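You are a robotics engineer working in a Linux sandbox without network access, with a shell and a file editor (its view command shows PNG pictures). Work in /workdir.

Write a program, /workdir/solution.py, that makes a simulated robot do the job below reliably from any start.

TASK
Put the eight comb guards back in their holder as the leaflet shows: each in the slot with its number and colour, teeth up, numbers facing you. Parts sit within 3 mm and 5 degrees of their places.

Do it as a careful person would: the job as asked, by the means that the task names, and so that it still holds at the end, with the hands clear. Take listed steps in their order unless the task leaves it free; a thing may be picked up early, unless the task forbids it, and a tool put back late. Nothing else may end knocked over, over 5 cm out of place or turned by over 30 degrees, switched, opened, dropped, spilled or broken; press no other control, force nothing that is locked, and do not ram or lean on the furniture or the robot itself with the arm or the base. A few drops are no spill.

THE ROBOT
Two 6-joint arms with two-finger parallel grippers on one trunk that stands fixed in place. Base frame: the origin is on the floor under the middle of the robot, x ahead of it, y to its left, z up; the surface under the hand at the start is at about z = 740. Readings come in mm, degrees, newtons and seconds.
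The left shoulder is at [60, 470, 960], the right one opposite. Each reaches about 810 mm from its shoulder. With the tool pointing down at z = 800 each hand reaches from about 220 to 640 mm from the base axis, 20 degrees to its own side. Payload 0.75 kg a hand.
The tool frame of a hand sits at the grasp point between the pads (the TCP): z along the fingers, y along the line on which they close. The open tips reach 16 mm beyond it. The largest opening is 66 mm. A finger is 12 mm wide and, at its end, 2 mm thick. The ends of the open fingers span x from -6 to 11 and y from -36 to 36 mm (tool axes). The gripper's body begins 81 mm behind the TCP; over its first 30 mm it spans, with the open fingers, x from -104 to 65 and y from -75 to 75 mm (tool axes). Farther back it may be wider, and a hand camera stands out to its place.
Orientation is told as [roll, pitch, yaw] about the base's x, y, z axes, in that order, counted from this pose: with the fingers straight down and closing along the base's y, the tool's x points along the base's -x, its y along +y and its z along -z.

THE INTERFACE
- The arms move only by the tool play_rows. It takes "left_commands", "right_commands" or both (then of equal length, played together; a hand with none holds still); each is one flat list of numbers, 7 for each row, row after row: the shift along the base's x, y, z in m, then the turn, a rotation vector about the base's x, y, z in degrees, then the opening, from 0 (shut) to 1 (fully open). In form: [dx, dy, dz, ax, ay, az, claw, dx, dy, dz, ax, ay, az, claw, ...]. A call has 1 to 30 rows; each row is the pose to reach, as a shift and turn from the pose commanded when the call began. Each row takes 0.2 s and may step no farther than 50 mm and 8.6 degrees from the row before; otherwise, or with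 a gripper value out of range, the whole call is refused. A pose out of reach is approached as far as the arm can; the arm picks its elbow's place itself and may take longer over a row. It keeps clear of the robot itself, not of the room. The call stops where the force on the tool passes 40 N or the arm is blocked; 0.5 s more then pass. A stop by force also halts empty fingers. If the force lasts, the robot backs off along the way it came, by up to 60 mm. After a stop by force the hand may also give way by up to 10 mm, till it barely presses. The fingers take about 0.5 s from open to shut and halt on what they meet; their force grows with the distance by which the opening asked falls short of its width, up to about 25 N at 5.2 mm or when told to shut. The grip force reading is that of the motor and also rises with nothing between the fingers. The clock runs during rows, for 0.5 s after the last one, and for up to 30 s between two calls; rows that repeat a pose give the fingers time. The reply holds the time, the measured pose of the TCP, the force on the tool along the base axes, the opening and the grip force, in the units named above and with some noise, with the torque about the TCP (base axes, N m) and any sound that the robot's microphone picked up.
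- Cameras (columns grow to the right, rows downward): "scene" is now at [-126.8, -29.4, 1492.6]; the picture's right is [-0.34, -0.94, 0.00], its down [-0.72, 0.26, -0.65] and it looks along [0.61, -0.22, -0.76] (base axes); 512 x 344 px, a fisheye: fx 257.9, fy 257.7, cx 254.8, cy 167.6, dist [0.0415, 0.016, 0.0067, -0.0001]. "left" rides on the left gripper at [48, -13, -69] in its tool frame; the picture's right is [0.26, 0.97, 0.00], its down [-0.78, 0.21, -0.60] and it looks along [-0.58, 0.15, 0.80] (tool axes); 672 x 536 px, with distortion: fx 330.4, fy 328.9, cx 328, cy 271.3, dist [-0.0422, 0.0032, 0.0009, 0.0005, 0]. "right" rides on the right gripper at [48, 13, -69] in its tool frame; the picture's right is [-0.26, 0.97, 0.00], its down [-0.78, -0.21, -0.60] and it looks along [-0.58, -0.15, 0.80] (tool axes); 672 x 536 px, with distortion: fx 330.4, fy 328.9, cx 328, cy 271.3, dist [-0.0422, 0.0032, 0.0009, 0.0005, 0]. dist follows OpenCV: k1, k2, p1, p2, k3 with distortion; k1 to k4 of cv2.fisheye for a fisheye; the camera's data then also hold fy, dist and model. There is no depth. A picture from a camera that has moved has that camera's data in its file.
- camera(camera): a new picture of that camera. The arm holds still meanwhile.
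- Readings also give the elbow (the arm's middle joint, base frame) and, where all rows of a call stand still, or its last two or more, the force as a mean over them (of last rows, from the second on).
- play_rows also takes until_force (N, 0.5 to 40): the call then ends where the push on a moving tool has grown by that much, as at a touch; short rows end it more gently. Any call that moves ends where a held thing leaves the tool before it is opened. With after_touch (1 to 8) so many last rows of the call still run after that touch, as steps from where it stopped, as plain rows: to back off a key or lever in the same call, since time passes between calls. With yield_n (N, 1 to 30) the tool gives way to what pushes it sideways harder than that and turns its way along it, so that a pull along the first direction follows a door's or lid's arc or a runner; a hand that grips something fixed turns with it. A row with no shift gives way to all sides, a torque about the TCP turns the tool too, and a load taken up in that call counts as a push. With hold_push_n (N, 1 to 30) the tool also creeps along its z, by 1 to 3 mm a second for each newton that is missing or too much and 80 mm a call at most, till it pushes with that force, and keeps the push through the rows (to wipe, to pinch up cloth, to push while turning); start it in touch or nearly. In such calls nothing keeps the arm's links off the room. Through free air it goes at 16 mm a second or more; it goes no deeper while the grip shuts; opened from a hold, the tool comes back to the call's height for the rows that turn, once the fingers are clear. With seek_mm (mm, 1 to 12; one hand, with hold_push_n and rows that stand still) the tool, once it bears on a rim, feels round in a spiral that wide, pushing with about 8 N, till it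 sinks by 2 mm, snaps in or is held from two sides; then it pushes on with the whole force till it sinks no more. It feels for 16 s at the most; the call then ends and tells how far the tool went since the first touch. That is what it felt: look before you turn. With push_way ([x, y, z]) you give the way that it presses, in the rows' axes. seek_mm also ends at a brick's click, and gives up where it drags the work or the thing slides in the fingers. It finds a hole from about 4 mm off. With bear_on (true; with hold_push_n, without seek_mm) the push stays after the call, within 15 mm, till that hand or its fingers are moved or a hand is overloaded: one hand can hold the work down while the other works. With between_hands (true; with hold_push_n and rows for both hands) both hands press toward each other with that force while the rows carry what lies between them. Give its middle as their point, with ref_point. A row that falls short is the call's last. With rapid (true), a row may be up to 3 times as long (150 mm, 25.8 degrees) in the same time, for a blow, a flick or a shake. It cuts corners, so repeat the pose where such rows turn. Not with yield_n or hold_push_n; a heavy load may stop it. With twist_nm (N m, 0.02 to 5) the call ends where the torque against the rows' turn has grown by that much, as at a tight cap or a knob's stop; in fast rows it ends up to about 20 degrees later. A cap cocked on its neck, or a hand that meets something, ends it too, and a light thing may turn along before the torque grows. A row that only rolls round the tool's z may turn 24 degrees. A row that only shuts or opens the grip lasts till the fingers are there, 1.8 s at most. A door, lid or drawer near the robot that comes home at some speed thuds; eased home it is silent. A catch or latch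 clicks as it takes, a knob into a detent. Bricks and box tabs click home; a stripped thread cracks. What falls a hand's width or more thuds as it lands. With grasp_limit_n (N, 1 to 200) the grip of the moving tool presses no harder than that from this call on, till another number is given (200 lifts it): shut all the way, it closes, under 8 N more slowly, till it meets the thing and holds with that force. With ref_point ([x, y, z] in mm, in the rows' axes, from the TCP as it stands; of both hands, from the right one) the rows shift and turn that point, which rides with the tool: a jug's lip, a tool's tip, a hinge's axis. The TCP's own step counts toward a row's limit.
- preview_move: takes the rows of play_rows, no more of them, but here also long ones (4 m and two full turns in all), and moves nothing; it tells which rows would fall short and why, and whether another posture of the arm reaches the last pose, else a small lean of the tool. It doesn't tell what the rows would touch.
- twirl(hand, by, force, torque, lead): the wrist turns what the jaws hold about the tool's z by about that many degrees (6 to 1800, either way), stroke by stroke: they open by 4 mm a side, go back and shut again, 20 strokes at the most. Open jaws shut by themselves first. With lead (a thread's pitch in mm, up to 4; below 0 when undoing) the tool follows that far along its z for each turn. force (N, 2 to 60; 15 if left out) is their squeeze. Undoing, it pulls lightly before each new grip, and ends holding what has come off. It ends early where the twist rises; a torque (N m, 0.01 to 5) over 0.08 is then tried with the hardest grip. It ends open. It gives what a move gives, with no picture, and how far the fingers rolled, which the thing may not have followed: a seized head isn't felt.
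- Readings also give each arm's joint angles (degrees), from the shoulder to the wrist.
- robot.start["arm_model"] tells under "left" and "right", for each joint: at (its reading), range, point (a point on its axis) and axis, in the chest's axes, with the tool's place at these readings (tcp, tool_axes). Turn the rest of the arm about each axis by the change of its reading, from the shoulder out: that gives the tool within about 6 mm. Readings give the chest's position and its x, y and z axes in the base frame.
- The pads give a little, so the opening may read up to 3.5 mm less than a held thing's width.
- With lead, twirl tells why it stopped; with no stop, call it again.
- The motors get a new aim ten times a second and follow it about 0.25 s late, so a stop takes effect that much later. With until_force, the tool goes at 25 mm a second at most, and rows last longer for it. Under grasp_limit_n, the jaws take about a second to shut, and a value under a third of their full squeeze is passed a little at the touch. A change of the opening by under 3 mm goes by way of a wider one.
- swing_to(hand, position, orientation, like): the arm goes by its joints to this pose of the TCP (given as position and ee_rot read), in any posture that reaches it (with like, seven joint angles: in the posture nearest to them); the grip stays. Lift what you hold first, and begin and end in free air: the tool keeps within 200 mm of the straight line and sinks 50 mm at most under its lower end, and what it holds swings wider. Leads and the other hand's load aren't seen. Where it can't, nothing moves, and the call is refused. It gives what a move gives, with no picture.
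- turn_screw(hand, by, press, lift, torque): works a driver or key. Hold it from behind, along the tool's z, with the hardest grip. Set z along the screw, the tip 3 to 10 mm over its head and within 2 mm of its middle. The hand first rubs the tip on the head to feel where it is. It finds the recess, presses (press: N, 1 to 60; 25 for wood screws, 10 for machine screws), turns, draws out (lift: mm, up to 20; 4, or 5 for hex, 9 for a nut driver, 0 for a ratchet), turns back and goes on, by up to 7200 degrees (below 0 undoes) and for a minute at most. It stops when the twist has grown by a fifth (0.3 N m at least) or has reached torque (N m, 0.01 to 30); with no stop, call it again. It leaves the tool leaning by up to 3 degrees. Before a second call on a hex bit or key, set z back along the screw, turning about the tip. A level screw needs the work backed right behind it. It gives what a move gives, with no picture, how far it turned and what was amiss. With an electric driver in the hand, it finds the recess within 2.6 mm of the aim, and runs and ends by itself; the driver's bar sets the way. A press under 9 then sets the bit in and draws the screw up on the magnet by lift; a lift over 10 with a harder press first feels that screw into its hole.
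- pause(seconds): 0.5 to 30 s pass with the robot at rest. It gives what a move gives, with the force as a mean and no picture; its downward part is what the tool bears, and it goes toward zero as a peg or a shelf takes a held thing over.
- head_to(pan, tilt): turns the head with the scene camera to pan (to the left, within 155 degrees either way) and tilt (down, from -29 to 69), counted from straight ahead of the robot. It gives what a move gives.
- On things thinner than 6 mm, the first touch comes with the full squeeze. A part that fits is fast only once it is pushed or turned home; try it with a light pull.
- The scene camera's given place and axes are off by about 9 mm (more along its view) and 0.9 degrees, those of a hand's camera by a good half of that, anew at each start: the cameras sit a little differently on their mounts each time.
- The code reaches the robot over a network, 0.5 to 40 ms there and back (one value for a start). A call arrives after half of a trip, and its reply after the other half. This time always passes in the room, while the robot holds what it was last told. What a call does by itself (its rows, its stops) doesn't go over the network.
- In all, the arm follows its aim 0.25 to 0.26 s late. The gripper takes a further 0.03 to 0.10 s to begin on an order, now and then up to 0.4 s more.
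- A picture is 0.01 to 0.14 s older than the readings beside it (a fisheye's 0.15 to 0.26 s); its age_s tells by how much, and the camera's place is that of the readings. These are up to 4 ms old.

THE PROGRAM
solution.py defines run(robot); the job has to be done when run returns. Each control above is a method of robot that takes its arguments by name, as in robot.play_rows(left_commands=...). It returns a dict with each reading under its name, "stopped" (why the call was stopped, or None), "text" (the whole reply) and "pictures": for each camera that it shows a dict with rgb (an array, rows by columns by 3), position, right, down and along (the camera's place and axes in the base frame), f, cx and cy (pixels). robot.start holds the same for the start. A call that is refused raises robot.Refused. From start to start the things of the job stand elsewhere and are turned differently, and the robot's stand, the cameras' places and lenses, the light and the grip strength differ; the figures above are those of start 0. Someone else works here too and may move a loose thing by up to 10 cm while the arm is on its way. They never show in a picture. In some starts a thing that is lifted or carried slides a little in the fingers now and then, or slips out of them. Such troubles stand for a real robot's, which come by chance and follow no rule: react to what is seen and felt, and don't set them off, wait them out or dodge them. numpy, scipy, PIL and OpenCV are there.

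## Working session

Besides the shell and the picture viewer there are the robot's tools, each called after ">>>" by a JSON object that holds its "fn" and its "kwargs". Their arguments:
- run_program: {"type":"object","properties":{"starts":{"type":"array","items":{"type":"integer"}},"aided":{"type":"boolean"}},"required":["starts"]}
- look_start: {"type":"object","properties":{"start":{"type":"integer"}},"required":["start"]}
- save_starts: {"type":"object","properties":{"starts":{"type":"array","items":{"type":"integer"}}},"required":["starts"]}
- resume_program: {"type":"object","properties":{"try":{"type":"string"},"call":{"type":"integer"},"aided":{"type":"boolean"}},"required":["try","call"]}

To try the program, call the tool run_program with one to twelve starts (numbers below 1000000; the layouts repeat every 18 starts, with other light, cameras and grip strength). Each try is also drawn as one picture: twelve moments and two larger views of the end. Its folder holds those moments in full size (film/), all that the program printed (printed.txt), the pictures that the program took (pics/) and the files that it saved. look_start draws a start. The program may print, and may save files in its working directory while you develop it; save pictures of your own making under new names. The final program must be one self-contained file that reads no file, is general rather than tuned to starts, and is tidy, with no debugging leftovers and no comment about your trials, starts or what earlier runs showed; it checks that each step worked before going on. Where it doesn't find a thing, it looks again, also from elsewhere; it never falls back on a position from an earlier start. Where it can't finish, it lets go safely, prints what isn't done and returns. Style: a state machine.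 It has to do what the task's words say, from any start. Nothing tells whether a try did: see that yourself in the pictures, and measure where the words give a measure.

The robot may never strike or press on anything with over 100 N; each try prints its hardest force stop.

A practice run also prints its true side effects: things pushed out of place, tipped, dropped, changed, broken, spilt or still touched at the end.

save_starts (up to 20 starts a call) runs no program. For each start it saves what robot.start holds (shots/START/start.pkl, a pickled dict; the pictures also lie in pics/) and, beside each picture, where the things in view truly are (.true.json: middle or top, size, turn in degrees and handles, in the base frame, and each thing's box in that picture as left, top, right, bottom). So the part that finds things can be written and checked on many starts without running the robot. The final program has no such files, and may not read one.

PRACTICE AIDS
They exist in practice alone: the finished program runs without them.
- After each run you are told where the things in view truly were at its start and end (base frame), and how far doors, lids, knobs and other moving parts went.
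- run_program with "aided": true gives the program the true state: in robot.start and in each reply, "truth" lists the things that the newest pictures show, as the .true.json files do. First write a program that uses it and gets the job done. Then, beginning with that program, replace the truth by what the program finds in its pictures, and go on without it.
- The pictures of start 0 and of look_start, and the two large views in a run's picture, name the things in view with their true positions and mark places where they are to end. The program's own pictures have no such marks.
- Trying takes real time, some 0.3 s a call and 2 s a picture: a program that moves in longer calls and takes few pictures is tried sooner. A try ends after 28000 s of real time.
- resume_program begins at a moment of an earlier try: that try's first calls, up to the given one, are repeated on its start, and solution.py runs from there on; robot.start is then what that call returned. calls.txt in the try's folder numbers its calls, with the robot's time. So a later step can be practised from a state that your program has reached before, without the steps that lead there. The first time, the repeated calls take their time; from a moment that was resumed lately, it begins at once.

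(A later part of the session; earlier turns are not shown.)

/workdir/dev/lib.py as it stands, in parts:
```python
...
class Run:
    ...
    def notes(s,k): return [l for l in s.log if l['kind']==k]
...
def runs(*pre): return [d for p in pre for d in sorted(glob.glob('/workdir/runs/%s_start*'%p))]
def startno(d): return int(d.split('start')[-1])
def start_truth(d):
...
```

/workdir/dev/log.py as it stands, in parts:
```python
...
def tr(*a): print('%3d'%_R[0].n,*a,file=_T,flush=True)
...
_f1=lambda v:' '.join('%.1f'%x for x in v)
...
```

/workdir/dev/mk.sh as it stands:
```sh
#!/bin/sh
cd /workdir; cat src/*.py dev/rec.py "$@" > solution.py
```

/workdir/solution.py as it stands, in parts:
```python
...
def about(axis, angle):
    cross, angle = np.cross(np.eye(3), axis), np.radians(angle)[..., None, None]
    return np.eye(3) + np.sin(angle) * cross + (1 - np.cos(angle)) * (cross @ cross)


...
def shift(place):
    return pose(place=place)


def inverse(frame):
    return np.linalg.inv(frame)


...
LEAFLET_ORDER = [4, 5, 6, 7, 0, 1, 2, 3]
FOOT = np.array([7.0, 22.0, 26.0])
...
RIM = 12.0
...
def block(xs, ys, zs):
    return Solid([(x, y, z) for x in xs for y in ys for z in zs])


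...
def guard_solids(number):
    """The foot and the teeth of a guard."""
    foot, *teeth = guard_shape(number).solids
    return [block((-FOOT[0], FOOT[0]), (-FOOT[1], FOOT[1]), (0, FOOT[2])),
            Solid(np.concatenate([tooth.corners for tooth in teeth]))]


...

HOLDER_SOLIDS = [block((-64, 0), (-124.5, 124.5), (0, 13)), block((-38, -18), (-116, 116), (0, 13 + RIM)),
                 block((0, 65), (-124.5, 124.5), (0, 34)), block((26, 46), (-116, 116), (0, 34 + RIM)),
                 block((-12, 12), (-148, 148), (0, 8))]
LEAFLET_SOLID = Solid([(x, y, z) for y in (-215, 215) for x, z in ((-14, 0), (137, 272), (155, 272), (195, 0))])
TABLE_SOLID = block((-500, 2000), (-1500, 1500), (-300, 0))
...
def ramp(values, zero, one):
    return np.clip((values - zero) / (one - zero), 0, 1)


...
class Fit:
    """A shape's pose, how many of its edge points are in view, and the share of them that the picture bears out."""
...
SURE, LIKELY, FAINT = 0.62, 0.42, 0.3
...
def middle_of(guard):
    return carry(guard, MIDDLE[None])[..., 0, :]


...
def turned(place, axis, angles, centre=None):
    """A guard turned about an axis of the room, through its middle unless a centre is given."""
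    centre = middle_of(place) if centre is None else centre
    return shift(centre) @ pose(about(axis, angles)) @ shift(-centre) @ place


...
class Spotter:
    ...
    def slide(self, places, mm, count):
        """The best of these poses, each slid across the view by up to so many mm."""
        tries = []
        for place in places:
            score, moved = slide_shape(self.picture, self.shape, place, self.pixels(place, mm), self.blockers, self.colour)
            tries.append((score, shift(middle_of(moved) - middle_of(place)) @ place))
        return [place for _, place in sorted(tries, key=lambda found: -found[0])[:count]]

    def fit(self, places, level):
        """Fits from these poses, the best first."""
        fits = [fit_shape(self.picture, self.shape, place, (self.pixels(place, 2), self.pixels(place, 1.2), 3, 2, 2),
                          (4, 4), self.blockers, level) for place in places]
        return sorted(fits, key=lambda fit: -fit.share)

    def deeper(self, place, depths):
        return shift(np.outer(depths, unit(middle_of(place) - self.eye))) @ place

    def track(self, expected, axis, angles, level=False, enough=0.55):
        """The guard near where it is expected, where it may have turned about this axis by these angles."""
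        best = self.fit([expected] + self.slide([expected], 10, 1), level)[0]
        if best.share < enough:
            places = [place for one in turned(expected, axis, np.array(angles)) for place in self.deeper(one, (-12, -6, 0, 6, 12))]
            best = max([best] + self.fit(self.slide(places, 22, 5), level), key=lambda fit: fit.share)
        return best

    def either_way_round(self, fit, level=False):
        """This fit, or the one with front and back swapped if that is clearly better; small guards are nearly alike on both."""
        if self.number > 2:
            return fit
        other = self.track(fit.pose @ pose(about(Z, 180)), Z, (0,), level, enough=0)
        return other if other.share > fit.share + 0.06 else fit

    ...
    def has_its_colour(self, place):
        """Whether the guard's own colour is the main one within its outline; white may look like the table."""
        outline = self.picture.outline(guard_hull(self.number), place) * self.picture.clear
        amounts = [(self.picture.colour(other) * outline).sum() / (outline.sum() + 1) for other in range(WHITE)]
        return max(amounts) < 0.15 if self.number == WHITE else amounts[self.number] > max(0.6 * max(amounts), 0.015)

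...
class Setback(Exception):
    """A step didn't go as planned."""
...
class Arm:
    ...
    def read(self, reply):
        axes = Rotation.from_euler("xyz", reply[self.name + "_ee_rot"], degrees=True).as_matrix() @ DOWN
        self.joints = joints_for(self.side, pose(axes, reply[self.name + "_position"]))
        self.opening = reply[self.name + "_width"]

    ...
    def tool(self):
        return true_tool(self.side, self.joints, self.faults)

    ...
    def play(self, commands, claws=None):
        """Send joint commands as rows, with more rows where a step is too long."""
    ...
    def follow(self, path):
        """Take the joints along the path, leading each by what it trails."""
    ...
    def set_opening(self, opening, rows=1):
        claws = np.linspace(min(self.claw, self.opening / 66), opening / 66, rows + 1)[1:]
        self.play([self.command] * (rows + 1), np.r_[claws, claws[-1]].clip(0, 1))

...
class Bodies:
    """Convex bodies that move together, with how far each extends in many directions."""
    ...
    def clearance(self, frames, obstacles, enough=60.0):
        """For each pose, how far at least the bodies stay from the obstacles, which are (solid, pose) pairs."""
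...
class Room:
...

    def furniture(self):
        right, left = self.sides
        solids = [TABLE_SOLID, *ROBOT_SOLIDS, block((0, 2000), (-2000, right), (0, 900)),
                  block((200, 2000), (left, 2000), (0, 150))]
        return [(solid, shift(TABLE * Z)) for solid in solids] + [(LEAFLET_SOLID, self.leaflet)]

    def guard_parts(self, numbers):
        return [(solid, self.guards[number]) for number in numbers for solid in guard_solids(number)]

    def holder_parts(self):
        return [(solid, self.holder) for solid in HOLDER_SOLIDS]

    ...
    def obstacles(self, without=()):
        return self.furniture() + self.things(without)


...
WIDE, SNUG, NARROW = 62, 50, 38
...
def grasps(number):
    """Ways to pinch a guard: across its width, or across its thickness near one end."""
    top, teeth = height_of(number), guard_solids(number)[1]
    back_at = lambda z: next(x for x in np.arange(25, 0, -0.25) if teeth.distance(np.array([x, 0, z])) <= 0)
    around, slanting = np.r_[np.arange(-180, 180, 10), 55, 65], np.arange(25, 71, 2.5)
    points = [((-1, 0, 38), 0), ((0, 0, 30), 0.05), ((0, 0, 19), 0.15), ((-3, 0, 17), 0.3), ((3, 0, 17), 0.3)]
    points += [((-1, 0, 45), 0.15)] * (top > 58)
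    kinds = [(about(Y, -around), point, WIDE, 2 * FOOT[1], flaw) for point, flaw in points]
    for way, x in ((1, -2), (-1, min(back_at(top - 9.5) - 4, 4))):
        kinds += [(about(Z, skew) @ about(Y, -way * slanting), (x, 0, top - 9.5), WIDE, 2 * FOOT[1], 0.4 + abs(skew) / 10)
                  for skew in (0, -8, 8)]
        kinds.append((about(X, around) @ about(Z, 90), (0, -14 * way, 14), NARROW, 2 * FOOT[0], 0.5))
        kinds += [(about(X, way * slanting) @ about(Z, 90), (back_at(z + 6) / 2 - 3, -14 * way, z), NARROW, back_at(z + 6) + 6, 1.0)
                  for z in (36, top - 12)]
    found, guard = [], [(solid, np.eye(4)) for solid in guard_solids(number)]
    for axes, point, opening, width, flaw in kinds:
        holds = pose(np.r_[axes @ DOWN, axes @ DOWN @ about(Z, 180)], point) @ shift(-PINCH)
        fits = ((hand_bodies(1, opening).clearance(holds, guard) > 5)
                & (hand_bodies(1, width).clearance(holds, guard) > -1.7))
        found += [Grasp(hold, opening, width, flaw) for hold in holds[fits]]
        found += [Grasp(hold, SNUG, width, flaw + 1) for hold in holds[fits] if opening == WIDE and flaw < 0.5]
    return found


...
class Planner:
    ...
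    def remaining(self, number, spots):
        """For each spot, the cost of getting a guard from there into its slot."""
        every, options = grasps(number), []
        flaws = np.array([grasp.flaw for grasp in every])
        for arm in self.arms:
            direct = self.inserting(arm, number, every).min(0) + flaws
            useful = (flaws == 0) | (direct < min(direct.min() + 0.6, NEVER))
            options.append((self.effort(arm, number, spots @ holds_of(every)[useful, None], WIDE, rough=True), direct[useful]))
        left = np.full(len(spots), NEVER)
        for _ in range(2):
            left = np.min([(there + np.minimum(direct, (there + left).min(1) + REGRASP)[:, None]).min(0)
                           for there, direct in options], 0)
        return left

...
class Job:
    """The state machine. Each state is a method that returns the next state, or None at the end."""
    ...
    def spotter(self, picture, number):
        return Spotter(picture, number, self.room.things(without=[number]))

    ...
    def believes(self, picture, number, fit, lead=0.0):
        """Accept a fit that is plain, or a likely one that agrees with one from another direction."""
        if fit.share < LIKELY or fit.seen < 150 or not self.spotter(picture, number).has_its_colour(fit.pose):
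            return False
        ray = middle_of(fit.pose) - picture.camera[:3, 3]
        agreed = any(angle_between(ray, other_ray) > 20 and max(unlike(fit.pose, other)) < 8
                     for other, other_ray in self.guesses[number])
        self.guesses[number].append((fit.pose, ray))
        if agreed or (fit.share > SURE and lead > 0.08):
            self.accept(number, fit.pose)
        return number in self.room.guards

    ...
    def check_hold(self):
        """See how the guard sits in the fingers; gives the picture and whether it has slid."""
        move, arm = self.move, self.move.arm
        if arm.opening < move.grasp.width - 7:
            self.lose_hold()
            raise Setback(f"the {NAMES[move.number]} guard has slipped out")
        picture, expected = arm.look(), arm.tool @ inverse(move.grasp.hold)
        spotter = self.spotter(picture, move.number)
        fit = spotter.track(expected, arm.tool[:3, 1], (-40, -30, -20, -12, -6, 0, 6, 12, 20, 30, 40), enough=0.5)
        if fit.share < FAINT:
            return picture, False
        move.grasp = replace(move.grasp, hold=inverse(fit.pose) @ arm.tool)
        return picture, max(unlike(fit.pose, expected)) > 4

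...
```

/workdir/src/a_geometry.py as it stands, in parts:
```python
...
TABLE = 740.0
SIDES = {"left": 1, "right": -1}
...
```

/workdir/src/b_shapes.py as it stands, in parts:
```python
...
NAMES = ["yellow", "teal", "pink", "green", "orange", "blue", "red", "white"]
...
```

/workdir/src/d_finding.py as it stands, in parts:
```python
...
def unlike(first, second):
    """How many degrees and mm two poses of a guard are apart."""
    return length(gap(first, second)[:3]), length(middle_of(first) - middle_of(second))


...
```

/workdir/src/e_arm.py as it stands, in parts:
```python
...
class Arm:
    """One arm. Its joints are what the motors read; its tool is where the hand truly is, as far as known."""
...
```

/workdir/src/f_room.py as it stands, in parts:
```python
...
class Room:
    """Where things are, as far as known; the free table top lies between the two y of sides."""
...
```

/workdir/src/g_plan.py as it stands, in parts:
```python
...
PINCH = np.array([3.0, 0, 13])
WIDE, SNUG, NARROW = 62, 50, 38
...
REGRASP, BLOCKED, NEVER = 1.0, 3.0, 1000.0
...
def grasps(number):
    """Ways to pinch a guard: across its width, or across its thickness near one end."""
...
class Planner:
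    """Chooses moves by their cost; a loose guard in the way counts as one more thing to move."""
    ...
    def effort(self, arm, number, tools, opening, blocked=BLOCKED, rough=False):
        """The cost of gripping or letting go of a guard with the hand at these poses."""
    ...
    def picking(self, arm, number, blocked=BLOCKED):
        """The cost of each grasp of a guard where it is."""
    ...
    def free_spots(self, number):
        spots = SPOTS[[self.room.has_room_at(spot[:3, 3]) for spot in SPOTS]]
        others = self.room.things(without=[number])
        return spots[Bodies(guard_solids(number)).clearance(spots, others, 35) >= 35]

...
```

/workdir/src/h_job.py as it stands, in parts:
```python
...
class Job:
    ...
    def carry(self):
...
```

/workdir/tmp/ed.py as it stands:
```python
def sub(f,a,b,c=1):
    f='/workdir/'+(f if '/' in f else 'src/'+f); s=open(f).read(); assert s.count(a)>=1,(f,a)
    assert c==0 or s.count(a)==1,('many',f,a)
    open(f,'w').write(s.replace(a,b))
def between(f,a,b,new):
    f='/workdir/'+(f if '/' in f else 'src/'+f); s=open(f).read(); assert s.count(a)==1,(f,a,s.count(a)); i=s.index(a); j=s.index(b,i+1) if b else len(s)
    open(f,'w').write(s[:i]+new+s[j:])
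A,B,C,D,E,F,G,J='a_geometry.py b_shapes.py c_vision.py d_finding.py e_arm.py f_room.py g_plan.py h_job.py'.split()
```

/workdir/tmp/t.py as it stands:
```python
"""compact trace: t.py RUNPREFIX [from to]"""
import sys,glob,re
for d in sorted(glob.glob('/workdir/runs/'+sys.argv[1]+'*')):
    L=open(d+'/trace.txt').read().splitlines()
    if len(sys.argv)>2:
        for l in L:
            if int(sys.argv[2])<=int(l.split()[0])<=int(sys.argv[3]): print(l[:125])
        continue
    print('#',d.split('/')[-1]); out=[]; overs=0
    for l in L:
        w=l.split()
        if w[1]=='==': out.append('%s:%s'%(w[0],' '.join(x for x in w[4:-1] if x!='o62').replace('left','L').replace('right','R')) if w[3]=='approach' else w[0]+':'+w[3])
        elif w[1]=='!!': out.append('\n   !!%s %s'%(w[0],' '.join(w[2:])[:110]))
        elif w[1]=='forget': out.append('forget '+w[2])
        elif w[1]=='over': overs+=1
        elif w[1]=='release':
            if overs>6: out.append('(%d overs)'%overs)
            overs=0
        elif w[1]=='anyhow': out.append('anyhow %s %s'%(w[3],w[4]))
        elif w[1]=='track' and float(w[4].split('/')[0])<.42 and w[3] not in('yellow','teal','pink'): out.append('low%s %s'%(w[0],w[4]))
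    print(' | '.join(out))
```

```bash
cd /workdir; export OMP_NUM_THREADS=1 OPENBLAS_NUM_THREADS=1; cat > tmp/m2.py <<'E'
import sys; sys.path.insert(0,'dev')
from lib import *
for d in runs(*sys.argv[1:]):
    R=Run(d); T=start_truth(d); s=[s for s in R.notes('state') if s['name']=='search'][0]['room']; o=[]
    for n,g in s['G'].items():
        a,m=unlike(g,T[n])
        if a>6 or m>14: o.append('%s %.0fdeg %.0fmm'%(NAMES[n],a,m))
    sl=[]
    for f in R.notes('fit'):
        if 'expected' in f and f['share']>.42 and f['pose'][2,3]>TABLE+8:
            a,m=unlike(f['pose'],f['expected'])
            if max(a,m)>4 and a<170: sl.append('%d:%.0f/%.0f'%(f['n'],a,m))
    st=[(n,l['r']['stopped'][:40]) for n,l in R.calls.items() if l['r'].get('stopped')]
    snd=[(n,k,v) for n,l in R.calls.items() for k,v in l['r'].items() if 'sound' in k and v]
    print(startno(d),len(s['G']),o,sl,st,snd)
E
python tmp/m2.py 019 020 021 022
```

```text
36 8 [] ['74:31/22'] [] []
37 8 ['white 171deg 277mm'] [] [] []
38 8 [] ['286:1/11', '342:4/11'] [] []
39 8 [] [] [] []
40 8 ['white 120deg 385mm'] [] [] []
41 8 [] ['302:1/4'] [] []
42 8 [] [] [] []
43 8 [] [] [] []
44 8 ['white 78deg 285mm'] [] [] []
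45 8 [] [] [] []
46 8 [] [] [] []
47 8 ['white 114deg 297mm'] [] [] []
48 8 [] [] [] []
49 8 [] ['143:3/5', '145:4/1'] [] []
50 8 [] ['154:1/5'] [] []
51 8 [] ['305:1/6'] [] []
52 8 [] ['249:6/19', '251:5/17'] [] []
53 8 [] ['271:2/5'] [] []
58 8 [] ['287:11/4'] [] []
62 8 [] ['300:10/4'] [] []
66 8 [] ['285:11/4'] [] []
100 8 [] ['324:5/4'] [] []
101 8 [] [] [] []
102 8 [] ['297:11/4'] [] []
103 8 [] ['261:2/6', '295:1/7', '404:3/5'] [] []
104 8 [] ['288:11/3', '312:7/3'] [] []
105 8 [] ['119:1/5', '276:0/4', '402:1/7', '422:4/1'] [] []
106 8 [] ['280:5/1', '292:7/4'] [] []
107 8 [] ['166:2/9', '279:11/4', '303:8/4'] [] []
108 8 [] ['284:5/6'] [] []
109 8 [] [] [] []
110 8 [] ['304:11/3'] [] []
111 8 [] [] [] []
```

```bash
cd /workdir; python tmp/t.py 020_start52 240 256; echo; python tmp/t.py 019_start38 280 292; echo;  python tmp/t.py 022_start107 160 170; echo;  python tmp/t.py 022_start105 113 124;  python tmp/t.py 022_start105 396 406; echo; python tmp/t.py 022_start103 255 265
```

```text
240    track 240 white 0.65/501 0.2 0.1 -0.0 -0.5 -0.0 -2.0 0.2s
241 approach -> grip 0s 
242    track 242 white 0.65/528 0.1 -0.0 0.2 0.2 0.0 -0.5 0.1s
246    track 246 white 0.58/582 0.2 -0.5 0.0 0.2 -0.0 0.2 0.2s
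246 grip -> carry 0s open 42.0
249    track 249 white 0.50/343 -1.0 -6.3 0.7 4.3 -18.4 -1.7 1.7s
249 carry -> carry 2s white right W-27@39o o62 >(310,-80) [0.0]
251    track 251 white 0.51/608 -1.9 4.6 -0.7 -4.4 16.7 2.2 1.3s
251 carry -> carry 1s white right W-22@37o o62 >(310,-80) [0.0]
253    track 253 white 0.46/547 0.4 -0.2 -0.2 0.1 0.2 -0.6 1.5s
253 carry -> set_down 2s white right W-22@38o o62 >(310,-80) [0.0]
255    track 255 white 0.49/548 0.8 0.1 0.1 -0.0 0.5 0.1 1.6s

283    track 283 yellow 0.67/342 0.2 -0.6 0.1 0.1 -1.2 -0.2 0.1s
283 grip -> carry 0s open 42.1
286    track 286 yellow 0.76/383 -0.1 0.8 -0.9 0.7 -0.0 -11.3 1.4s
286 carry -> carry 2s yellow left W30@48u o62 >SLOT [0.0]
288    track 288 yellow 0.77/383 -0.0 -0.0 -0.0 -0.0 0.0 0.1 0.1s
288 carry -> insert 0s yellow left W30@48u o62 >SLOT [0.0]
290    track 290 yellow 0.76/382 0.0 -0.1 -0.0 0.0 -0.0 -0.0 0.1s
290    holder 290 0.75/394 0.2 -0.0 0.0 -0.4 0.1 -1.0
290   over (16.0, 0) -0.2 -0.1 -0.1 0.4 -0.2 0.7 False q 40.1 79.4
292    track 292 yellow 0.76/329 -0.0 -0.6 0.1 0.3 -0.0 0.0 0.1s
292    holder 292 0.69/427 0.1 -0.0 -0.0 -0.6 -0.4 -0.9
292   over (7.0, 0) -0.1 -0.6 0.1 0.4 0.5 -0.3 False q 41.0 79.9

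162    track 162 red 0.68/434 -0.0 -0.2 0.3 0.5 -2.3 -0.1 0.1s
162 grip -> carry 0s open 42.2
166    track 166 red 0.67/463 -0.4 1.5 -0.4 1.0 -0.2 -9.4 0.1s
166 carry -> carry 1s red left W61@52u o62 >SLOT [0.6]
168    track 168 red 0.66/464 -0.0 -0.2 -0.0 0.1 0.0 -0.0 0.1s
168 carry -> line_up 0s red left W61@52u o62 >SLOT [0.5]
170    track 170 red 0.61/463 0.1 0.2 0.0 -0.1 0.0 0.0 0.1s
170    holder 170 0.54/176 0.0 0.0 -0.0 0.7 1.0 0.9
170   over (16.0, 0) 0.4 0.6 -0.3 -1.8 -0.3 -3.6 False q 63.0 45.1

116    track 116 blue 0.76/266 -0.1 0.0 0.1 -0.2 -0.5 -0.1 0.1s
116 grip -> carry 0s open 42.0
119    track 119 blue 0.50/258 0.2 1.2 -0.3 -0.2 0.1 -5.2 0.1s
119 carry -> carry 0s blue right W11@43o o62 >(260,0) [0.0]
121    track 121 blue 0.54/258 0.0 0.0 0.0 -0.0 -0.0 -0.0 0.1s
121 carry -> set_down 0s blue right W11@43o o62 >(260,0) [0.0]
123    track 123 blue 0.49/258 -0.0 0.0 -0.0 -0.0 -0.0 0.0 1.4s
398    track 398 green 0.73/393 -0.1 0.2 -0.1 0.4 1.4 -0.2 0.1s
398 grip -> carry 0s open 42.0
402    track 402 green 0.61/408 0.3 0.9 -0.2 1.1 0.1 -6.6 1.1s
402 carry -> carry 2s green right W61@42u o62 >SLOT [0.0]
404    track 404 green 0.65/407 0.1 0.3 0.2 -0.2 0.0 -0.0 0.1s
404 carry -> line_up 0s green right W61@42u o62 >SLOT [0.0]
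406    track 406 green 0.68/411 -0.0 -1.4 -0.2 0.8 -0.0 0.1 0.1s
406    holder 406 0.60/148 -0.0 0.0 -0.1 0.5 0.5 0.2
406   over (16.0, 0) -0.1 -1.3 0.1 1.1 -1.5 -1.8 False q 47.8 83.8

255    track 255 yellow 0.60/319 0.2 -0.1 -0.0 -0.0 0.1 -0.3 0.1s
255    track 255 yellow 0.31/351 0.1 0.0 -0.1 4.6 0.1 1.4 0.0s
259    track 259 yellow 0.76/316 0.3 -0.2 0.0 0.2 -0.5 0.4 0.1s
259 grip -> carry 0s open 42.2
261    track 261 yellow 0.68/322 -0.4 1.8 -0.2 -0.3 -0.2 -6.4 0.1s
261 carry -> carry 0s yellow right W12@45u o62 >(360,-80) [0.0]
263    track 263 yellow 0.68/321 0.0 0.0 0.1 0.0 0.0 -0.0 0.1s
263 carry -> set_down 0s yellow right W12@45u o62 >(360,-80) [0.0]
265    track 265 yellow 0.62/321 -0.0 -0.0 -0.1 0.0 -0.0 -0.0 0.1s
```

```bash
cd /workdir; grep -H -B1 "approach -> choose" runs/019*/trace.txt runs/02*/trace.txt | grep track | cut -c6-110; grep -H '!!' runs/019*/trace.txt runs/02*/trace.txt | cut -c6-130; grep -c "carry -> carry" runs/019*/trace.txt runs/02*/trace.txt | grep -v ':0' | sed 's/.*start//;s/.trace.txt//' | tr '\n' ' '; grep -c "back_out ->" runs/02[12]*/trace.txt | grep -v ':0' | sed 's/.*start//;s/.trace.txt//' | tr '\n' ' '
```

```text
019_start37/trace.txt:249 !! grip Setback("the white guard isn't where it was")
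020_start43/trace.txt:178 !! release Setback("the red guard isn't where it was")
020_start43/trace.txt:394 !! approach Setback("the pink guard isn't where it was")
020_start45/trace.txt:184 !! approach Setback("the red guard isn't where it was")
020_start47/trace.txt:159 !! approach Setback("the red guard isn't where it was")
020_start52/trace.txt:225 !! grip Setback("the white guard isn't where it was")
38:1 49:2 50:1 51:1 52:2 53:1 103:1 105:3 107:1 58:1 106:1 110:1 
```

```bash
cd /workdir; python - <<'E'
import sys; sys.path.insert(0,'tmp')
from ed import *
between(D,'    def track(self','    def either_way_round','''    def track(self, expected, axis, angles, level=False, enough=0.55, play=np.inf):
        """The guard near where it is expected; it may have turned about the axis by these angles and shifted along it by play."""
        def best_of(places):
            fits = [fit for fit in self.fit(places, level) if abs((middle_of(fit.pose) - middle_of(expected)) @ axis) < play]
            return fits[0] if fits else Fit(expected, 0, 0)

        best = best_of([expected] + self.slide([expected], 10, 1))
        if best.share < enough:
            places = [place for one in turned(expected, axis, np.array(angles)) for place in self.deeper(one, (-12, -6, 0, 6, 12))]
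            best = max(best, best_of(self.slide(places, 22, 5)), key=lambda fit: fit.share)
        return best

''')
sub(J,'(-40, -30, -20, -12, -6, 0, 6, 12, 20, 30, 40), enough=0.5)','(-40, -30, -20, -12, -6, 0, 6, 12, 20, 30, 40), play=8)')
sub(J,'''        if fit.share < LIKELY or fit.seen < 150 or not self.spotter(picture, number).has_its_colour(fit.pose):
            return False
''','''        if (fit.share < LIKELY or fit.seen < 150 or not self.room.can_hold(number, fit.pose)
                or not self.spotter(picture, number).has_its_colour(fit.pose)):
            return False
''')
sub(F,'''    def furniture(self):''','''    def can_hold(self, number, place):
        """Whether a guard could be there without being inside something else."""
        others = self.furniture()[:1] + self.holder_parts()[:2] + self.guard_parts(set(self.guards) - {number})
        return Bodies(guard_solids(number)).clearance(place, others) > -7

    def furniture(self):''')
between(B,'HOLDER_SOLIDS =','LEAFLET_SOLID =','''HOLDER_SOLIDS = [block((-64, 0), (-124.5, 124.5), (0, 13)), block((0, 65), (-124.5, 124.5), (0, 34)),
                 block((-38, -18), (-116, 116), (0, 13 + RIM)), block((26, 46), (-116, 116), (0, 34 + RIM)),
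                 block((-12, 12), (-148, 148), (0, 8))]
''')
sub(G,"kinds = [(about(Y, -around), point, WIDE, 2 * FOOT[1], flaw) for point, flaw in points]","kinds = [(about(Y, -around), point, WIDE, 2 * FOOT[1], flaw + 0.25 * ramp(top - point[2], 24, 12)) for point, flaw in points]")
sub(G,"useful = (flaws == 0) |","useful = (flaws == flaws.min()) |")
E
cat > dev/drop.py <<'E'
# ---- dev: let a guard fall on purpose, and shift the belief of where one stands
_steer=Job.steer; _S=dict(rng=None,left=2,moves=2)
def _rng(job):
    if _S['rng'] is None: _S['rng']=np.random.default_rng(int(abs(job.robot.start['left_contact_force'][0])*1000+job.robot.start['pictures']['scene']['f']*100))
    return _S['rng']
def _steer2(s,arm,joints):
    g=_rng(s)
    if s.holding and arm is s.move.arm and _S['left'] and g.random()<.3:
        _S['left']-=1; follow=arm.follow
        def cut(path):
            del arm.follow
            follow(path[:max(1,int(len(path)*g.uniform(.05,1.1)))])
            tr('!! DROP',NAMES[s.move.number],_f1(middle_of(arm.tool@inverse(s.move.grasp.hold))))
            arm.set_opening(arm.opening+9); arm.set_opening(0,rows=3)
            raise Setback('the held thing left the tool')
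        arm.follow=cut
    _steer(s,arm,joints)
Job.steer=_steer2
_choose=Job.choose
def _choose2(s):
    g=_rng(s)
    if _S['moves'] and s.room.loose and g.random()<.2:
        n=[k for k in LEAFLET_ORDER if k in s.room.loose][0]
        for _ in range(30):
            a=g.uniform(0,7); p=shift(g.uniform(15,100)*np.array([np.cos(a),np.sin(a),0]))@turned(s.room.guards[n],Z,g.uniform(-40,40))
            if Bodies(guard_solids(n)).clearance(p,s.room.obstacles([n])[1:])>15:
                tr('!! SHIFT',NAMES[n],_f1(middle_of(s.room.guards[n])),'>',_f1(middle_of(p))); s.room.guards[n]=p; _S['moves']-=1; break
    return _choose(s)
_choose2.__name__='choose'; Job.choose=_choose2
E
sh dev/mk.sh dev/log.py dev/drop.py; python -c "
import ast;ast.parse(open('/workdir/solution.py').read())"
```

```text
(no output)
```

>>> {"fn": "run_program", "kwargs": {"starts": [120,121,122,123]}}

```text
start 120: the program ran to its end; ended at 1342 s after 519 calls; force stops 0; side effects: none; picture: runs/023_start120/film.png
truly, at the start (base frame, mm): yellow comb guard middle [452.0, -345.0, 766.0], turned 69.0 degrees; teal comb guard middle [655.0, 50.0, 767.0], turned 65.0 degrees; pink comb guard middle [399.0, 61.0, 768.0], turned 95.0 degrees; green comb guard middle [407.0, 248.0, 769.0], turned -101.0 degrees; orange comb guard middle [428.0, 414.0, 770.0], turned 120.0 degrees; blue comb guard middle [581.0, -163.0, 771.0], turned 70.0 degrees; red comb guard middle [345.0, 126.0, 772.0], turned -43.0 degrees; white comb guard middle [345.0, 5.0, 773.0], turned 39.0 degrees
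truly, at the end (base frame, mm): yellow comb guard middle [522.0, 120.0, 780.0], turned -90.0 degrees; teal comb guard middle [522.0, 60.0, 781.0], turned -90.0 degrees; pink comb guard middle [522.0, 0.0, 782.0], turned -90.0 degrees; green comb guard middle [523.0, -60.0, 783.0], turned -90.0 degrees; orange comb guard middle [590.0, 120.0, 804.0], turned -90.0 degrees; blue comb guard middle [592.0, 60.0, 805.0], turned -90.0 degrees; red comb guard middle [459.0, 44.0, 760.0], turned -163.0 degrees; white comb guard middle [595.0, -60.0, 807.0], turned -90.0 degrees
approach: the blue guard isn't where it was
approach: the red guard isn't where it was
carry: the held thing left the tool
carry: the held thing left the tool
Not in the holder: red
cpu 335

start 121: the program ran to its end; ended at 864 s after 409 calls; force stops 0; side effects: none; picture: runs/023_start121/film.png
truly, at the start (base frame, mm): yellow comb guard middle [533.0, -332.0, 766.0], turned -178.0 degrees; teal comb guard middle [626.0, 202.0, 767.0], turned -135.0 degrees; pink comb guard middle [432.0, -57.0, 768.0], turned 128.0 degrees; green comb guard middle [375.0, 39.0, 769.0], turned -40.0 degrees; orange comb guard middle [540.0, 396.0, 770.0], turned 85.0 degrees; blue comb guard middle [644.0, 79.0, 771.0], turned -177.0 degrees; red comb guard middle [320.0, 312.0, 772.0], turned -3.0 degrees; white comb guard middle [277.0, -172.0, 773.0], turned 116.0 degrees
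truly, at the end (base frame, mm): yellow comb guard middle [522.0, 120.0, 780.0], turned -90.0 degrees; teal comb guard middle [522.0, 61.0, 781.0], turned -90.0 degrees; pink comb guard middle [522.0, 1.0, 782.0], turned -90.0 degrees; green comb guard middle [524.0, -60.0, 783.0], turned -90.0 degrees; orange comb guard middle [558.0, 392.0, 750.0], turned 93.0 degrees; blue comb guard middle [592.0, 60.0, 805.0], turned -90.0 degrees; red comb guard middle [594.0, 0.0, 806.0], turned -90.0 degrees; white comb guard middle [595.0, -60.0, 807.0], turned -90.0 degrees
carry: the held thing left the tool
carry: the held thing left the tool
Not in the holder: orange
cpu 96

start 122: the program ran to its end; ended at 1100 s after 523 calls; force stops 0; side effects: none; picture: runs/023_start122/film.png
truly, at the start (base frame, mm): yellow comb guard middle [461.0, -230.0, 766.0], turned 31.0 degrees; teal comb guard middle [682.0, 360.0, 767.0], turned -90.0 degrees; pink comb guard middle [622.0, -333.0, 768.0], turned -177.0 degrees; green comb guard middle [373.0, 373.0, 769.0], turned 171.0 degrees; orange comb guard middle [645.0, 237.0, 770.0], turned 55.0 degrees; blue comb guard middle [340.0, 42.0, 771.0], turned 62.0 degrees; red comb guard middle [339.0, 159.0, 772.0], turned -166.0 degrees; white comb guard middle [380.0, -212.0, 773.0], turned 154.0 degrees
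truly, at the end (base frame, mm): yellow comb guard middle [522.0, 120.0, 780.0], turned -90.0 degrees; teal comb guard middle [522.0, 60.0, 781.0], turned -90.0 degrees; pink comb guard middle [522.0, 0.0, 782.0], turned -90.0 degrees; green comb guard middle [524.0, -60.0, 783.0], turned -90.0 degrees; orange comb guard middle [590.0, 120.0, 804.0], turned -90.0 degrees; blue comb guard middle [592.0, 60.0, 805.0], turned -90.0 degrees; red comb guard middle [331.0, -451.0, 753.0], turned -10.0 degrees; white comb guard middle [595.0, -60.0, 807.0], turned -90.0 degrees
approach: the orange guard isn't where it was
carry: the held thing left the tool
carry: the held thing left the tool
approach: the orange guard isn't where it was
Not in the holder: red
cpu 139

start 123: the program ran to its end; ended at 1121 s after 536 calls; force stops 0; side effects: none; picture: runs/023_start123/film.png
truly, at the start (base frame, mm): yellow comb guard middle [406.0, -120.0, 766.0], turned -78.0 degrees; teal comb guard middle [517.0, 312.0, 767.0], turned 68.0 degrees; pink comb guard middle [510.0, -170.0, 768.0], turned -130.0 degrees; green comb guard middle [522.0, 429.0, 769.0], turned 53.0 degrees; orange comb guard middle [385.0, 53.0, 770.0], turned 119.0 degrees; blue comb guard middle [414.0, -191.0, 771.0], turned -28.0 degrees; red comb guard middle [419.0, -16.0, 772.0], turned 74.0 degrees; white comb guard middle [455.0, -387.0, 773.0], turned 164.0 degrees
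truly, at the end (base frame, mm): yellow comb guard middle [522.0, 120.0, 780.0], turned -90.0 degrees; teal comb guard middle [522.0, 60.0, 781.0], turned -90.0 degrees; pink comb guard middle [522.0, 0.0, 782.0], turned -90.0 degrees; green comb guard middle [523.0, -60.0, 783.0], turned -90.0 degrees; orange comb guard middle [590.0, 120.0, 804.0], turned -90.0 degrees; blue comb guard middle [592.0, 60.0, 805.0], turned -90.0 degrees; red comb guard middle [594.0, 0.0, 806.0], turned -90.0 degrees; white comb guard middle [595.0, -60.0, 807.0], turned -90.0 degrees
carry: the held thing left the tool
carry: the held thing left the tool
approach: the white guard isn't where it was
approach: the white guard isn't where it was
All eight guards are in the holder.
cpu 102
```

```bash
cd /workdir; python tmp/t.py 023
```

```text
# 023_start120
72:teal L W-42@44o >(310,400) [3.1] * | 99:orange L W30@38u >SLOT [0.2] | 126:blue R W-40@38u >(310,-160) [1.8] | 
   !!152 SHIFT blue 310.5 -159.4 766.0 > 297.5 -188.6 766.0 | 152:blue R W0@38o >(310,-160) [1.6] | low155 0.12/349 | forget blue | 
   !!155 approach Setback("the blue guard isn't where it was") | 163:blue L W38@52u >SLOT [0.6] | 
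   !!187 SHIFT red 345.2 115.4 766.0 > 318.1 136.0 766.0 | 187:red L W-20@38u >(360,-80) [1.9] | low191 0.09/457 | forget red | 
   !!191 approach Setback("the red guard isn't where it was") | 200:red R W38@54u >SLOT [1.4] | 
   !!221 DROP red 572.3 -12.3 837.7 | 
   !!223 carry Setback('the held thing left the tool') | forget red | anyhow red 0.80 | anyhow red 0.69 | forget red | 242:overview | anyhow red 0.32 | anyhow red 0.72 | anyhow red 0.74 | anyhow red 0.75 | anyhow red 0.70 | forget red | 271:overview | anyhow red 0.84 | anyhow red 0.78 | 283:white R W50@38u >SLOT [0.1] | (7 overs) | 313:yellow R W0@30o >(310,-80) [1.3] | 334:yellow L W30@30u >SLOT [0.1] | 359:teal L W40@38u >SLOT [0.3] | (8 overs) | 399:pink L W-20@30o >(360,0) [1.4] | 425:pink R W50@38u >SLOT [0.4] | 452:green L W-20@30o >(360,0) [1.3] | 
   !!463 DROP green 365.6 11.6 807.4 | 
   !!465 carry Setback('the held thing left the tool') | forget green | 479:green R W60@38u >SLOT [0.1] | 513:inspect
# 023_start121
low61 0.21/260 | forget blue | 78:orange L W-10@38u >(410,400) [1.1] | 
   !!90 DROP orange 532.7 392.3 790.3 | 
   !!92 carry Setback('the held thing left the tool') | forget orange | forget orange | 103:overview | forget orange | 110:overview | 
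   !!118 SHIFT orange 556.0 390.7 747.0 > 479.1 443.0 747.0 | 118:blue L T50@50u o38 >(410,160) [2.6] | 
   !!128 DROP blue 644.2 85.7 903.2 | 
   !!130 carry Setback('the held thing left the tool') | forget blue | 139:blue L T42@50u o38 >(310,160) [2.8] | 163:blue L W40@38u >SLOT [0.2] | 190:red L W60@38u >SLOT [1.0] | 
   !!217 SHIFT orange 479.1 443.0 747.0 > 423.7 409.1 747.0 | 217:white R W50@38u >SLOT [0.6] | 244:yellow R W-10@30u >(310,-80) [1.3] | 266:yellow L W30@30u >SLOT [0.1] | 291:teal L W30@38u >SLOT [0.3] | 316:pink R W-10@30u >(410,-80) [1.5] | 340:pink R W40@38u >SLOT [0.4] | (7 overs) | 377:green R W30@38u >SLOT [0.4] | 403:inspect
# 023_start122

   !!81 SHIFT orange 644.8 243.1 766.0 > 589.6 303.1 766.0 | 81:orange L W-20@38o >(410,240) [1.1] | low87 0.02/310 | forget orange | 
   !!87 approach Setback("the orange guard isn't where it was") | 100:orange L W-30@38u >(410,240) [1.2] | 124:orange L W30@38u >SLOT [0.0] | 
   !!138 DROP orange 570.6 126.9 841.1 | 
   !!140 carry Setback('the held thing left the tool') | forget orange | 151:blue L W10@38o >(260,240) [1.8] * | 176:red R W-50@38o >(410,-400) [3.1] * | 
   !!189 DROP red 410.8 -399.9 788.6 | 
   !!191 carry Setback('the held thing left the tool') | forget red | 
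   !!202 SHIFT orange 431.2 123.5 747.0 > 410.2 137.8 747.0 | 202:orange L W-68@50u >(360,160) [1.8] | low208 0.09/434 | forget orange | 
   !!208 approach Setback("the orange guard isn't where it was") | forget red | 219:orange L W-70@50u >(360,160) [1.8] | 246:orange L W50@30u >SLOT [0.1] | 271:blue L W40@38u >SLOT [0.4] | forget red | 298:overview | forget red | 302:overview | 308:white R W40@38u >SLOT [0.7] | 334:yellow R W-10@30u >(310,-80) [1.3] | 358:yellow L W30@30u >SLOT [0.1] | 387:teal L W30@38u >SLOT [0.4] | 411:pink R W-20@30u >(410,0) [1.8] | 434:pink L W50@38u >SLOT [0.4] | 463:green L W-10@30u >(310,80) [1.3] | 489:green R W60@38u >SLOT [0.2] | 517:inspect
# 023_start123
79:orange L W30@38u >SLOT [0.7] | 
   !!92 DROP orange 422.3 72.9 792.1 | 
   !!94 carry Setback('the held thing left the tool') | forget orange | 103:orange L W55@38u >SLOT [0.3] | 
   !!115 DROP orange 546.4 166.8 849.9 | 
   !!117 carry Setback('the held thing left the tool') | forget orange | 130:orange L T53@48u o38 >(410,80) [3.3] | 156:orange L W70@50u >SLOT [0.8] | 186:blue R W-20@38o >(310,0) [1.4] | 210:blue L W60@38u >SLOT [0.2] | 240:red L W-20@38u >(310,0) [1.7] | 262:red R W55@38u >SLOT [0.6] | 
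   !!293 SHIFT white 453.7 -382.0 766.0 > 499.7 -357.6 766.0 | 293:white R W30@38u >SLOT [0.4] | low297 0.14/570 | forget white | 
   !!297 approach Setback("the white guard isn't where it was") | 
   !!308 SHIFT white 453.7 -382.2 766.0 > 482.1 -369.2 766.0 | 308:white R W40@56u >SLOT [0.6] | low312 0.30/508 | forget white | 
   !!312 approach Setback("the white guard isn't where it was") | 321:white R W50@38u >SLOT [0.2] | 347:yellow R W-10@30o >(360,-80) [1.2] | 370:yellow L W30@30u >SLOT [0.1] | 395:teal L W-10@30u >(410,320) [1.3] | 421:teal L W50@38u >SLOT [0.2] | 449:pink R W50@38u >SLOT [0.4] | 474:green L W-10@30u >(310,80) [1.3] | 498:green R W60@38u >SLOT [0.1] | 530:inspect
```

```bash
cd /workdir; export OMP_NUM_THREADS=1 OPENBLAS_NUM_THREADS=1; cat tmp/p1.py | head -30; cat >> dev/lib.py <<'E'
class FakeRobot:
    start={h+k:v for h in SIDES for k,v in (('_ee_rot',[0,0,0]),('_position',[300,200*SIDES[h],1000]),('_width',66))}
def state_at(R,n):
    s=[s for s in R.notes('state') if s['n']<=n][-1]['room']; room=Room(s['H'],s['L'],s['sides'],dict(s['G']),set(s['seated']))
    arms=[Arm(FakeRobot,h) for h in SIDES]
    for a in arms: a.faults=[l for l in R.looks if l['hand']==a.name][-1]['faults']; a.joints=a.rest
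    return room,arms,Planner(room,arms)
def gd(g):
    h=g.hold; p=carry(h,PINCH[None])[0]; w=g.opening!=NARROW
    return '%s%d@%d,%d%s o%d'%('W' if w else 'T',round(np.degrees(np.arctan2(h[0 if w else 1,2],-h[2,2]))),round(p[0]),round(p[2]),'u' if h[2,0]<0 else 'o',g.opening)
E
cat > tmp/p2.py <<'E'
import sys; sys.path.insert(0,'dev')
from lib import *
for run,n,num in (('023_start120',241,6),('023_start121',102,4),('023_start122',297,6)):
    R=Run(run); st=[s for s in R.notes('state') if s['n']<=n and num in s['room']['G']][-1]; room,arms,P=state_at(R,st['n'])
    room.guards=dict(st['room']['G']); g=room.guards[num]; print(run,middle_of(g),'up',g[2,:3],'teeth',g[:3,2])
    for a in arms:
        c=P.picking(a,num); o=np.argsort(c)[:8]; print(a.name,(c<NEVER).sum(),[(gd(grasps(num)[i]),round(c[i],1)) for i in o if c[i]<NEVER])
E
python tmp/p2.py
```

```text
import sys; sys.path.insert(0,'dev')
from lib import *
class FR: start=pickle.load(open('shots/0/start.pkl','rb'))
D=viewdata(); ds=sorted(D,key=lambda d:int(d.split('start')[1]))
def desc(m):
    h=m.grasp.hold; p=carry(h,PINCH[None])[0]; w=m.grasp.opening==WIDE
    return '%s%s:%s%d@%d%s>%s'%(NAMES[m.number][0],m.arm.name[0].upper(),'W' if w else 'T',round(np.degrees(np.arctan2(h[0 if w else 1,2],-h[2,2]))),round(p[2]),'u' if h[2,0]<0 else 'o','S' if m.to_slot else '(%d,%d)'%tuple(m.target[:2,3]))+'[%.1f]'%m.cost
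if __name__=='__main__':
  for k in map(int,sys.argv[1:]):
    v=D[ds[k]]; arms=[Arm(FR,h) for h in SIDES]; off=np.median([w['pose'][:3,3]-v['G'][w['n']][:3,3] for w in v['V'] if w['cam']!='scene'],0)*(1,1,0)
    for a in arms: a.faults=v['F'][a.side]
    room=Room(v['H'],v['L'],(v['H'][1,3]-620,v['H'][1,3]+640),{n:shift(off)@g for n,g in v['G'].items()}); P=Planner(room,arms); out=[]; t=time.time()
    for n in LEAFLET_ORDER:
        while n not in room.seated and len(out)<40:
            m,w=P.next_move(n)
            if m is None: out.append('FAIL '+NAMES[n]); break
            out.append(('*' if w else '')+desc(m)); room.guards[m.number]=m.target
            if m.to_slot: room.seated.add(n)
    print(k,len(out),'%.0fs'%(time.time()-t),' '.join(out),flush=True)
023_start120 [345.94 117.63 766.  ] up [0. 0. 1.] teeth [0. 0. 1.]
left 424 [('W-20@-1,38u o62', np.float64(0.0)), ('W10@-1,38o o62', np.float64(0.0)), ('W0@-1,38o o62', np.float64(0.0)), ('W-10@-1,38o o62', np.float64(0.0)), ('W20@-1,38u o62', np.float64(0.0)), ('W-10@-1,38u o62', np.float64(0.0)), ('W-20@-1,38o o62', np.float64(0.0)), ('W10@-1,38u o62', np.float64(0.0))]
right 106 [('W20@-1,38u o62', np.float64(0.4)), ('W20@-1,38o o62', np.float64(0.4)), ('W30@-1,38u o62', np.float64(0.4)), ('W35@-2,54u o62', np.float64(0.4)), ('W30@-1,45u o62', np.float64(0.4)), ('W32@-2,54u o62', np.float64(0.4)), ('W30@-2,54u o62', np.float64(0.4)), ('W28@-2,54u o62', np.float64(0.5))]
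023_start121 [546.56 394.98 766.  ] up [0. 0. 1.] teeth [0. 0. 1.]
left 153 [('W0@-1,38o o62', np.float64(0.0)), ('W-10@-1,38u o62', np.float64(0.0)), ('W10@-1,38o o62', np.float64(0.0)), ('W0@0,30o o62', np.float64(0.0)), ('W-10@0,30u o62', np.float64(0.0)), ('W10@0,30o o62', np.float64(0.1)), ('W-20@-1,38u o62', np.float64(0.1)), ('W0@0,19o o62', np.float64(0.2))]
right 0 []
023_start122 [ 337.  -440.9  747. ] up [1. 0. 0.] teeth [-0.18 -0.98  0.  ]
left 0 []
right 80 [('W-100@0,30o o62', np.float64(0.5)), ('W-100@0,30u o62', np.float64(0.5)), ('W-90@0,30o o62', np.float64(0.5)), ('W-90@0,30u o62', np.float64(0.5)), ('W-100@-1,38o o62', np.float64(0.5)), ('W-100@-1,38u o62', np.float64(0.5)), ('W-90@-1,38o o62', np.float64(0.5)), ('W-90@-1,38u o62', np.float64(0.5))]
```

```bash
cd /workdir; export OMP_NUM_THREADS=1 OPENBLAS_NUM_THREADS=1; python tmp/t.py 023_start120 224 242; python tmp/t.py 023_start121 93 103 | grep fits_at;  python tmp/t.py 023_start122 192 202 | grep fits_at
```

```text
225 recover -> overview 0s 
229 overview -> search 0s 
235    fits_at 235 red 0.48 lead 0.21 465.4 30.3 753.7 up 1.0 0.0 -0.0 4.5s
237    fits_at 237 red 0.30 lead 0.02 469.8 31.9 750.2 up 1.0 0.0 -0.0 4.0s
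237    anyhow 237 red 0.80 467.8 31.9 753.3 0.9 0.3 -0.1 19s
242    fits_at 242 red 0.18 lead 0.01 467.4 30.1 751.3 up 1.0 -0.0 0.0 3.8s
242    anyhow 242 red 0.69 465.9 31.6 752.5 0.9 0.3 -0.1 23s
242   found red
242 search -> choose 55s 
242   forget red
242 == choose overview None  2s
101    fits_at 101 orange 0.69 lead 0.07 555.4 391.9 746.1 up 1.0 -0.0 0.0 2.8s
103    fits_at 103 orange 0.82 lead 0.43 555.7 392.2 745.9 up 1.0 0.0 0.0 2.9s
202    fits_at 202 red 0.79 lead 0.51 336.2 -442.5 744.4 up 1.0 -0.0 -0.0 4.1s
```

```bash
cd /workdir; export OMP_NUM_THREADS=1 OPENBLAS_NUM_THREADS=1; cat > tmp/p2.py <<'E'
import sys; sys.path.insert(0,'dev')
from lib import *
for run,n,num in (('023_start120',242,6),('023_start121',103,4),('023_start122',297,6)):
    R=Run(run); st=[s for s in R.notes('state') if s['n']<=n and num in s['room']['G']][-1]; room,arms,P=state_at(R,st['n'])
    room.guards=dict(st['room']['G']); g=room.guards[num]; print(run,middle_of(g),'up',g[2,:3],'teeth',g[:3,2])
    spots=P.free_spots(num)
    for a in arms:
        c=P.picking(a,num); E=grasps(num); up=np.array([-e.hold[2,2] for e in E]); o=[i for i in np.argsort(-up) if c[i]<NEVER][:6]
        print(a.name,(c<NEVER).sum(),[(gd(E[i]),float(round(c[i],1)),int((P.effort(a,num,spots@E[i].hold,E[i].opening,NEVER,rough=True)<NEVER).sum())) for i in o])
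E
python tmp/p2.py
```

```text
023_start120 [465.87  31.56 752.53] up [ 0.95  0.31 -0.07] teeth [-0.25  0.97 -0.07]
left 10 [('W-70@3,17u o50', 8.2, 0), ('W-70@3,17o o50', 8.0, 0), ('W-80@3,17o o50', 7.7, 0), ('W-80@3,17u o50', 8.4, 0), ('W-90@3,17o o50', 7.8, 0), ('W-90@3,17u o62', 7.6, 0)]
right 12 [('W-90@3,17o o50', 8.3, 0), ('W-90@3,17o o62', 7.6, 0), ('W-100@3,17u o50', 8.0, 0), ('W-100@3,17u o62', 7.3, 0), ('W-100@3,17o o50', 7.9, 0), ('W-100@3,17o o62', 7.6, 0)]
023_start121 [555.68 392.21 747.  ] up [1. 0. 0.] teeth [1.   0.03 0.  ]
left 54 [('W-70@3,17u o62', 0.9, 0), ('W-70@0,30u o62', 1.3, 0), ('W-70@0,30u o50', 2.3, 0), ('W-70@0,19u o62', 1.0, 0), ('W-70@3,17u o50', 1.9, 0), ('W-70@0,19u o50', 2.0, 0)]
right 0 []
023_start122 [ 337.  -440.9  747. ] up [1. 0. 0.] teeth [-0.18 -0.98  0.  ]
left 0 []
right 80 [('W-70@3,17o o50', 1.6, 0), ('W-70@3,17o o62', 0.7, 0), ('W-70@0,19o o62', 0.9, 0), ('W-70@0,19o o50', 1.7, 0), ('W-80@-1,38o o62', 0.6, 0), ('W-80@3,17o o62', 0.6, 0)]
```

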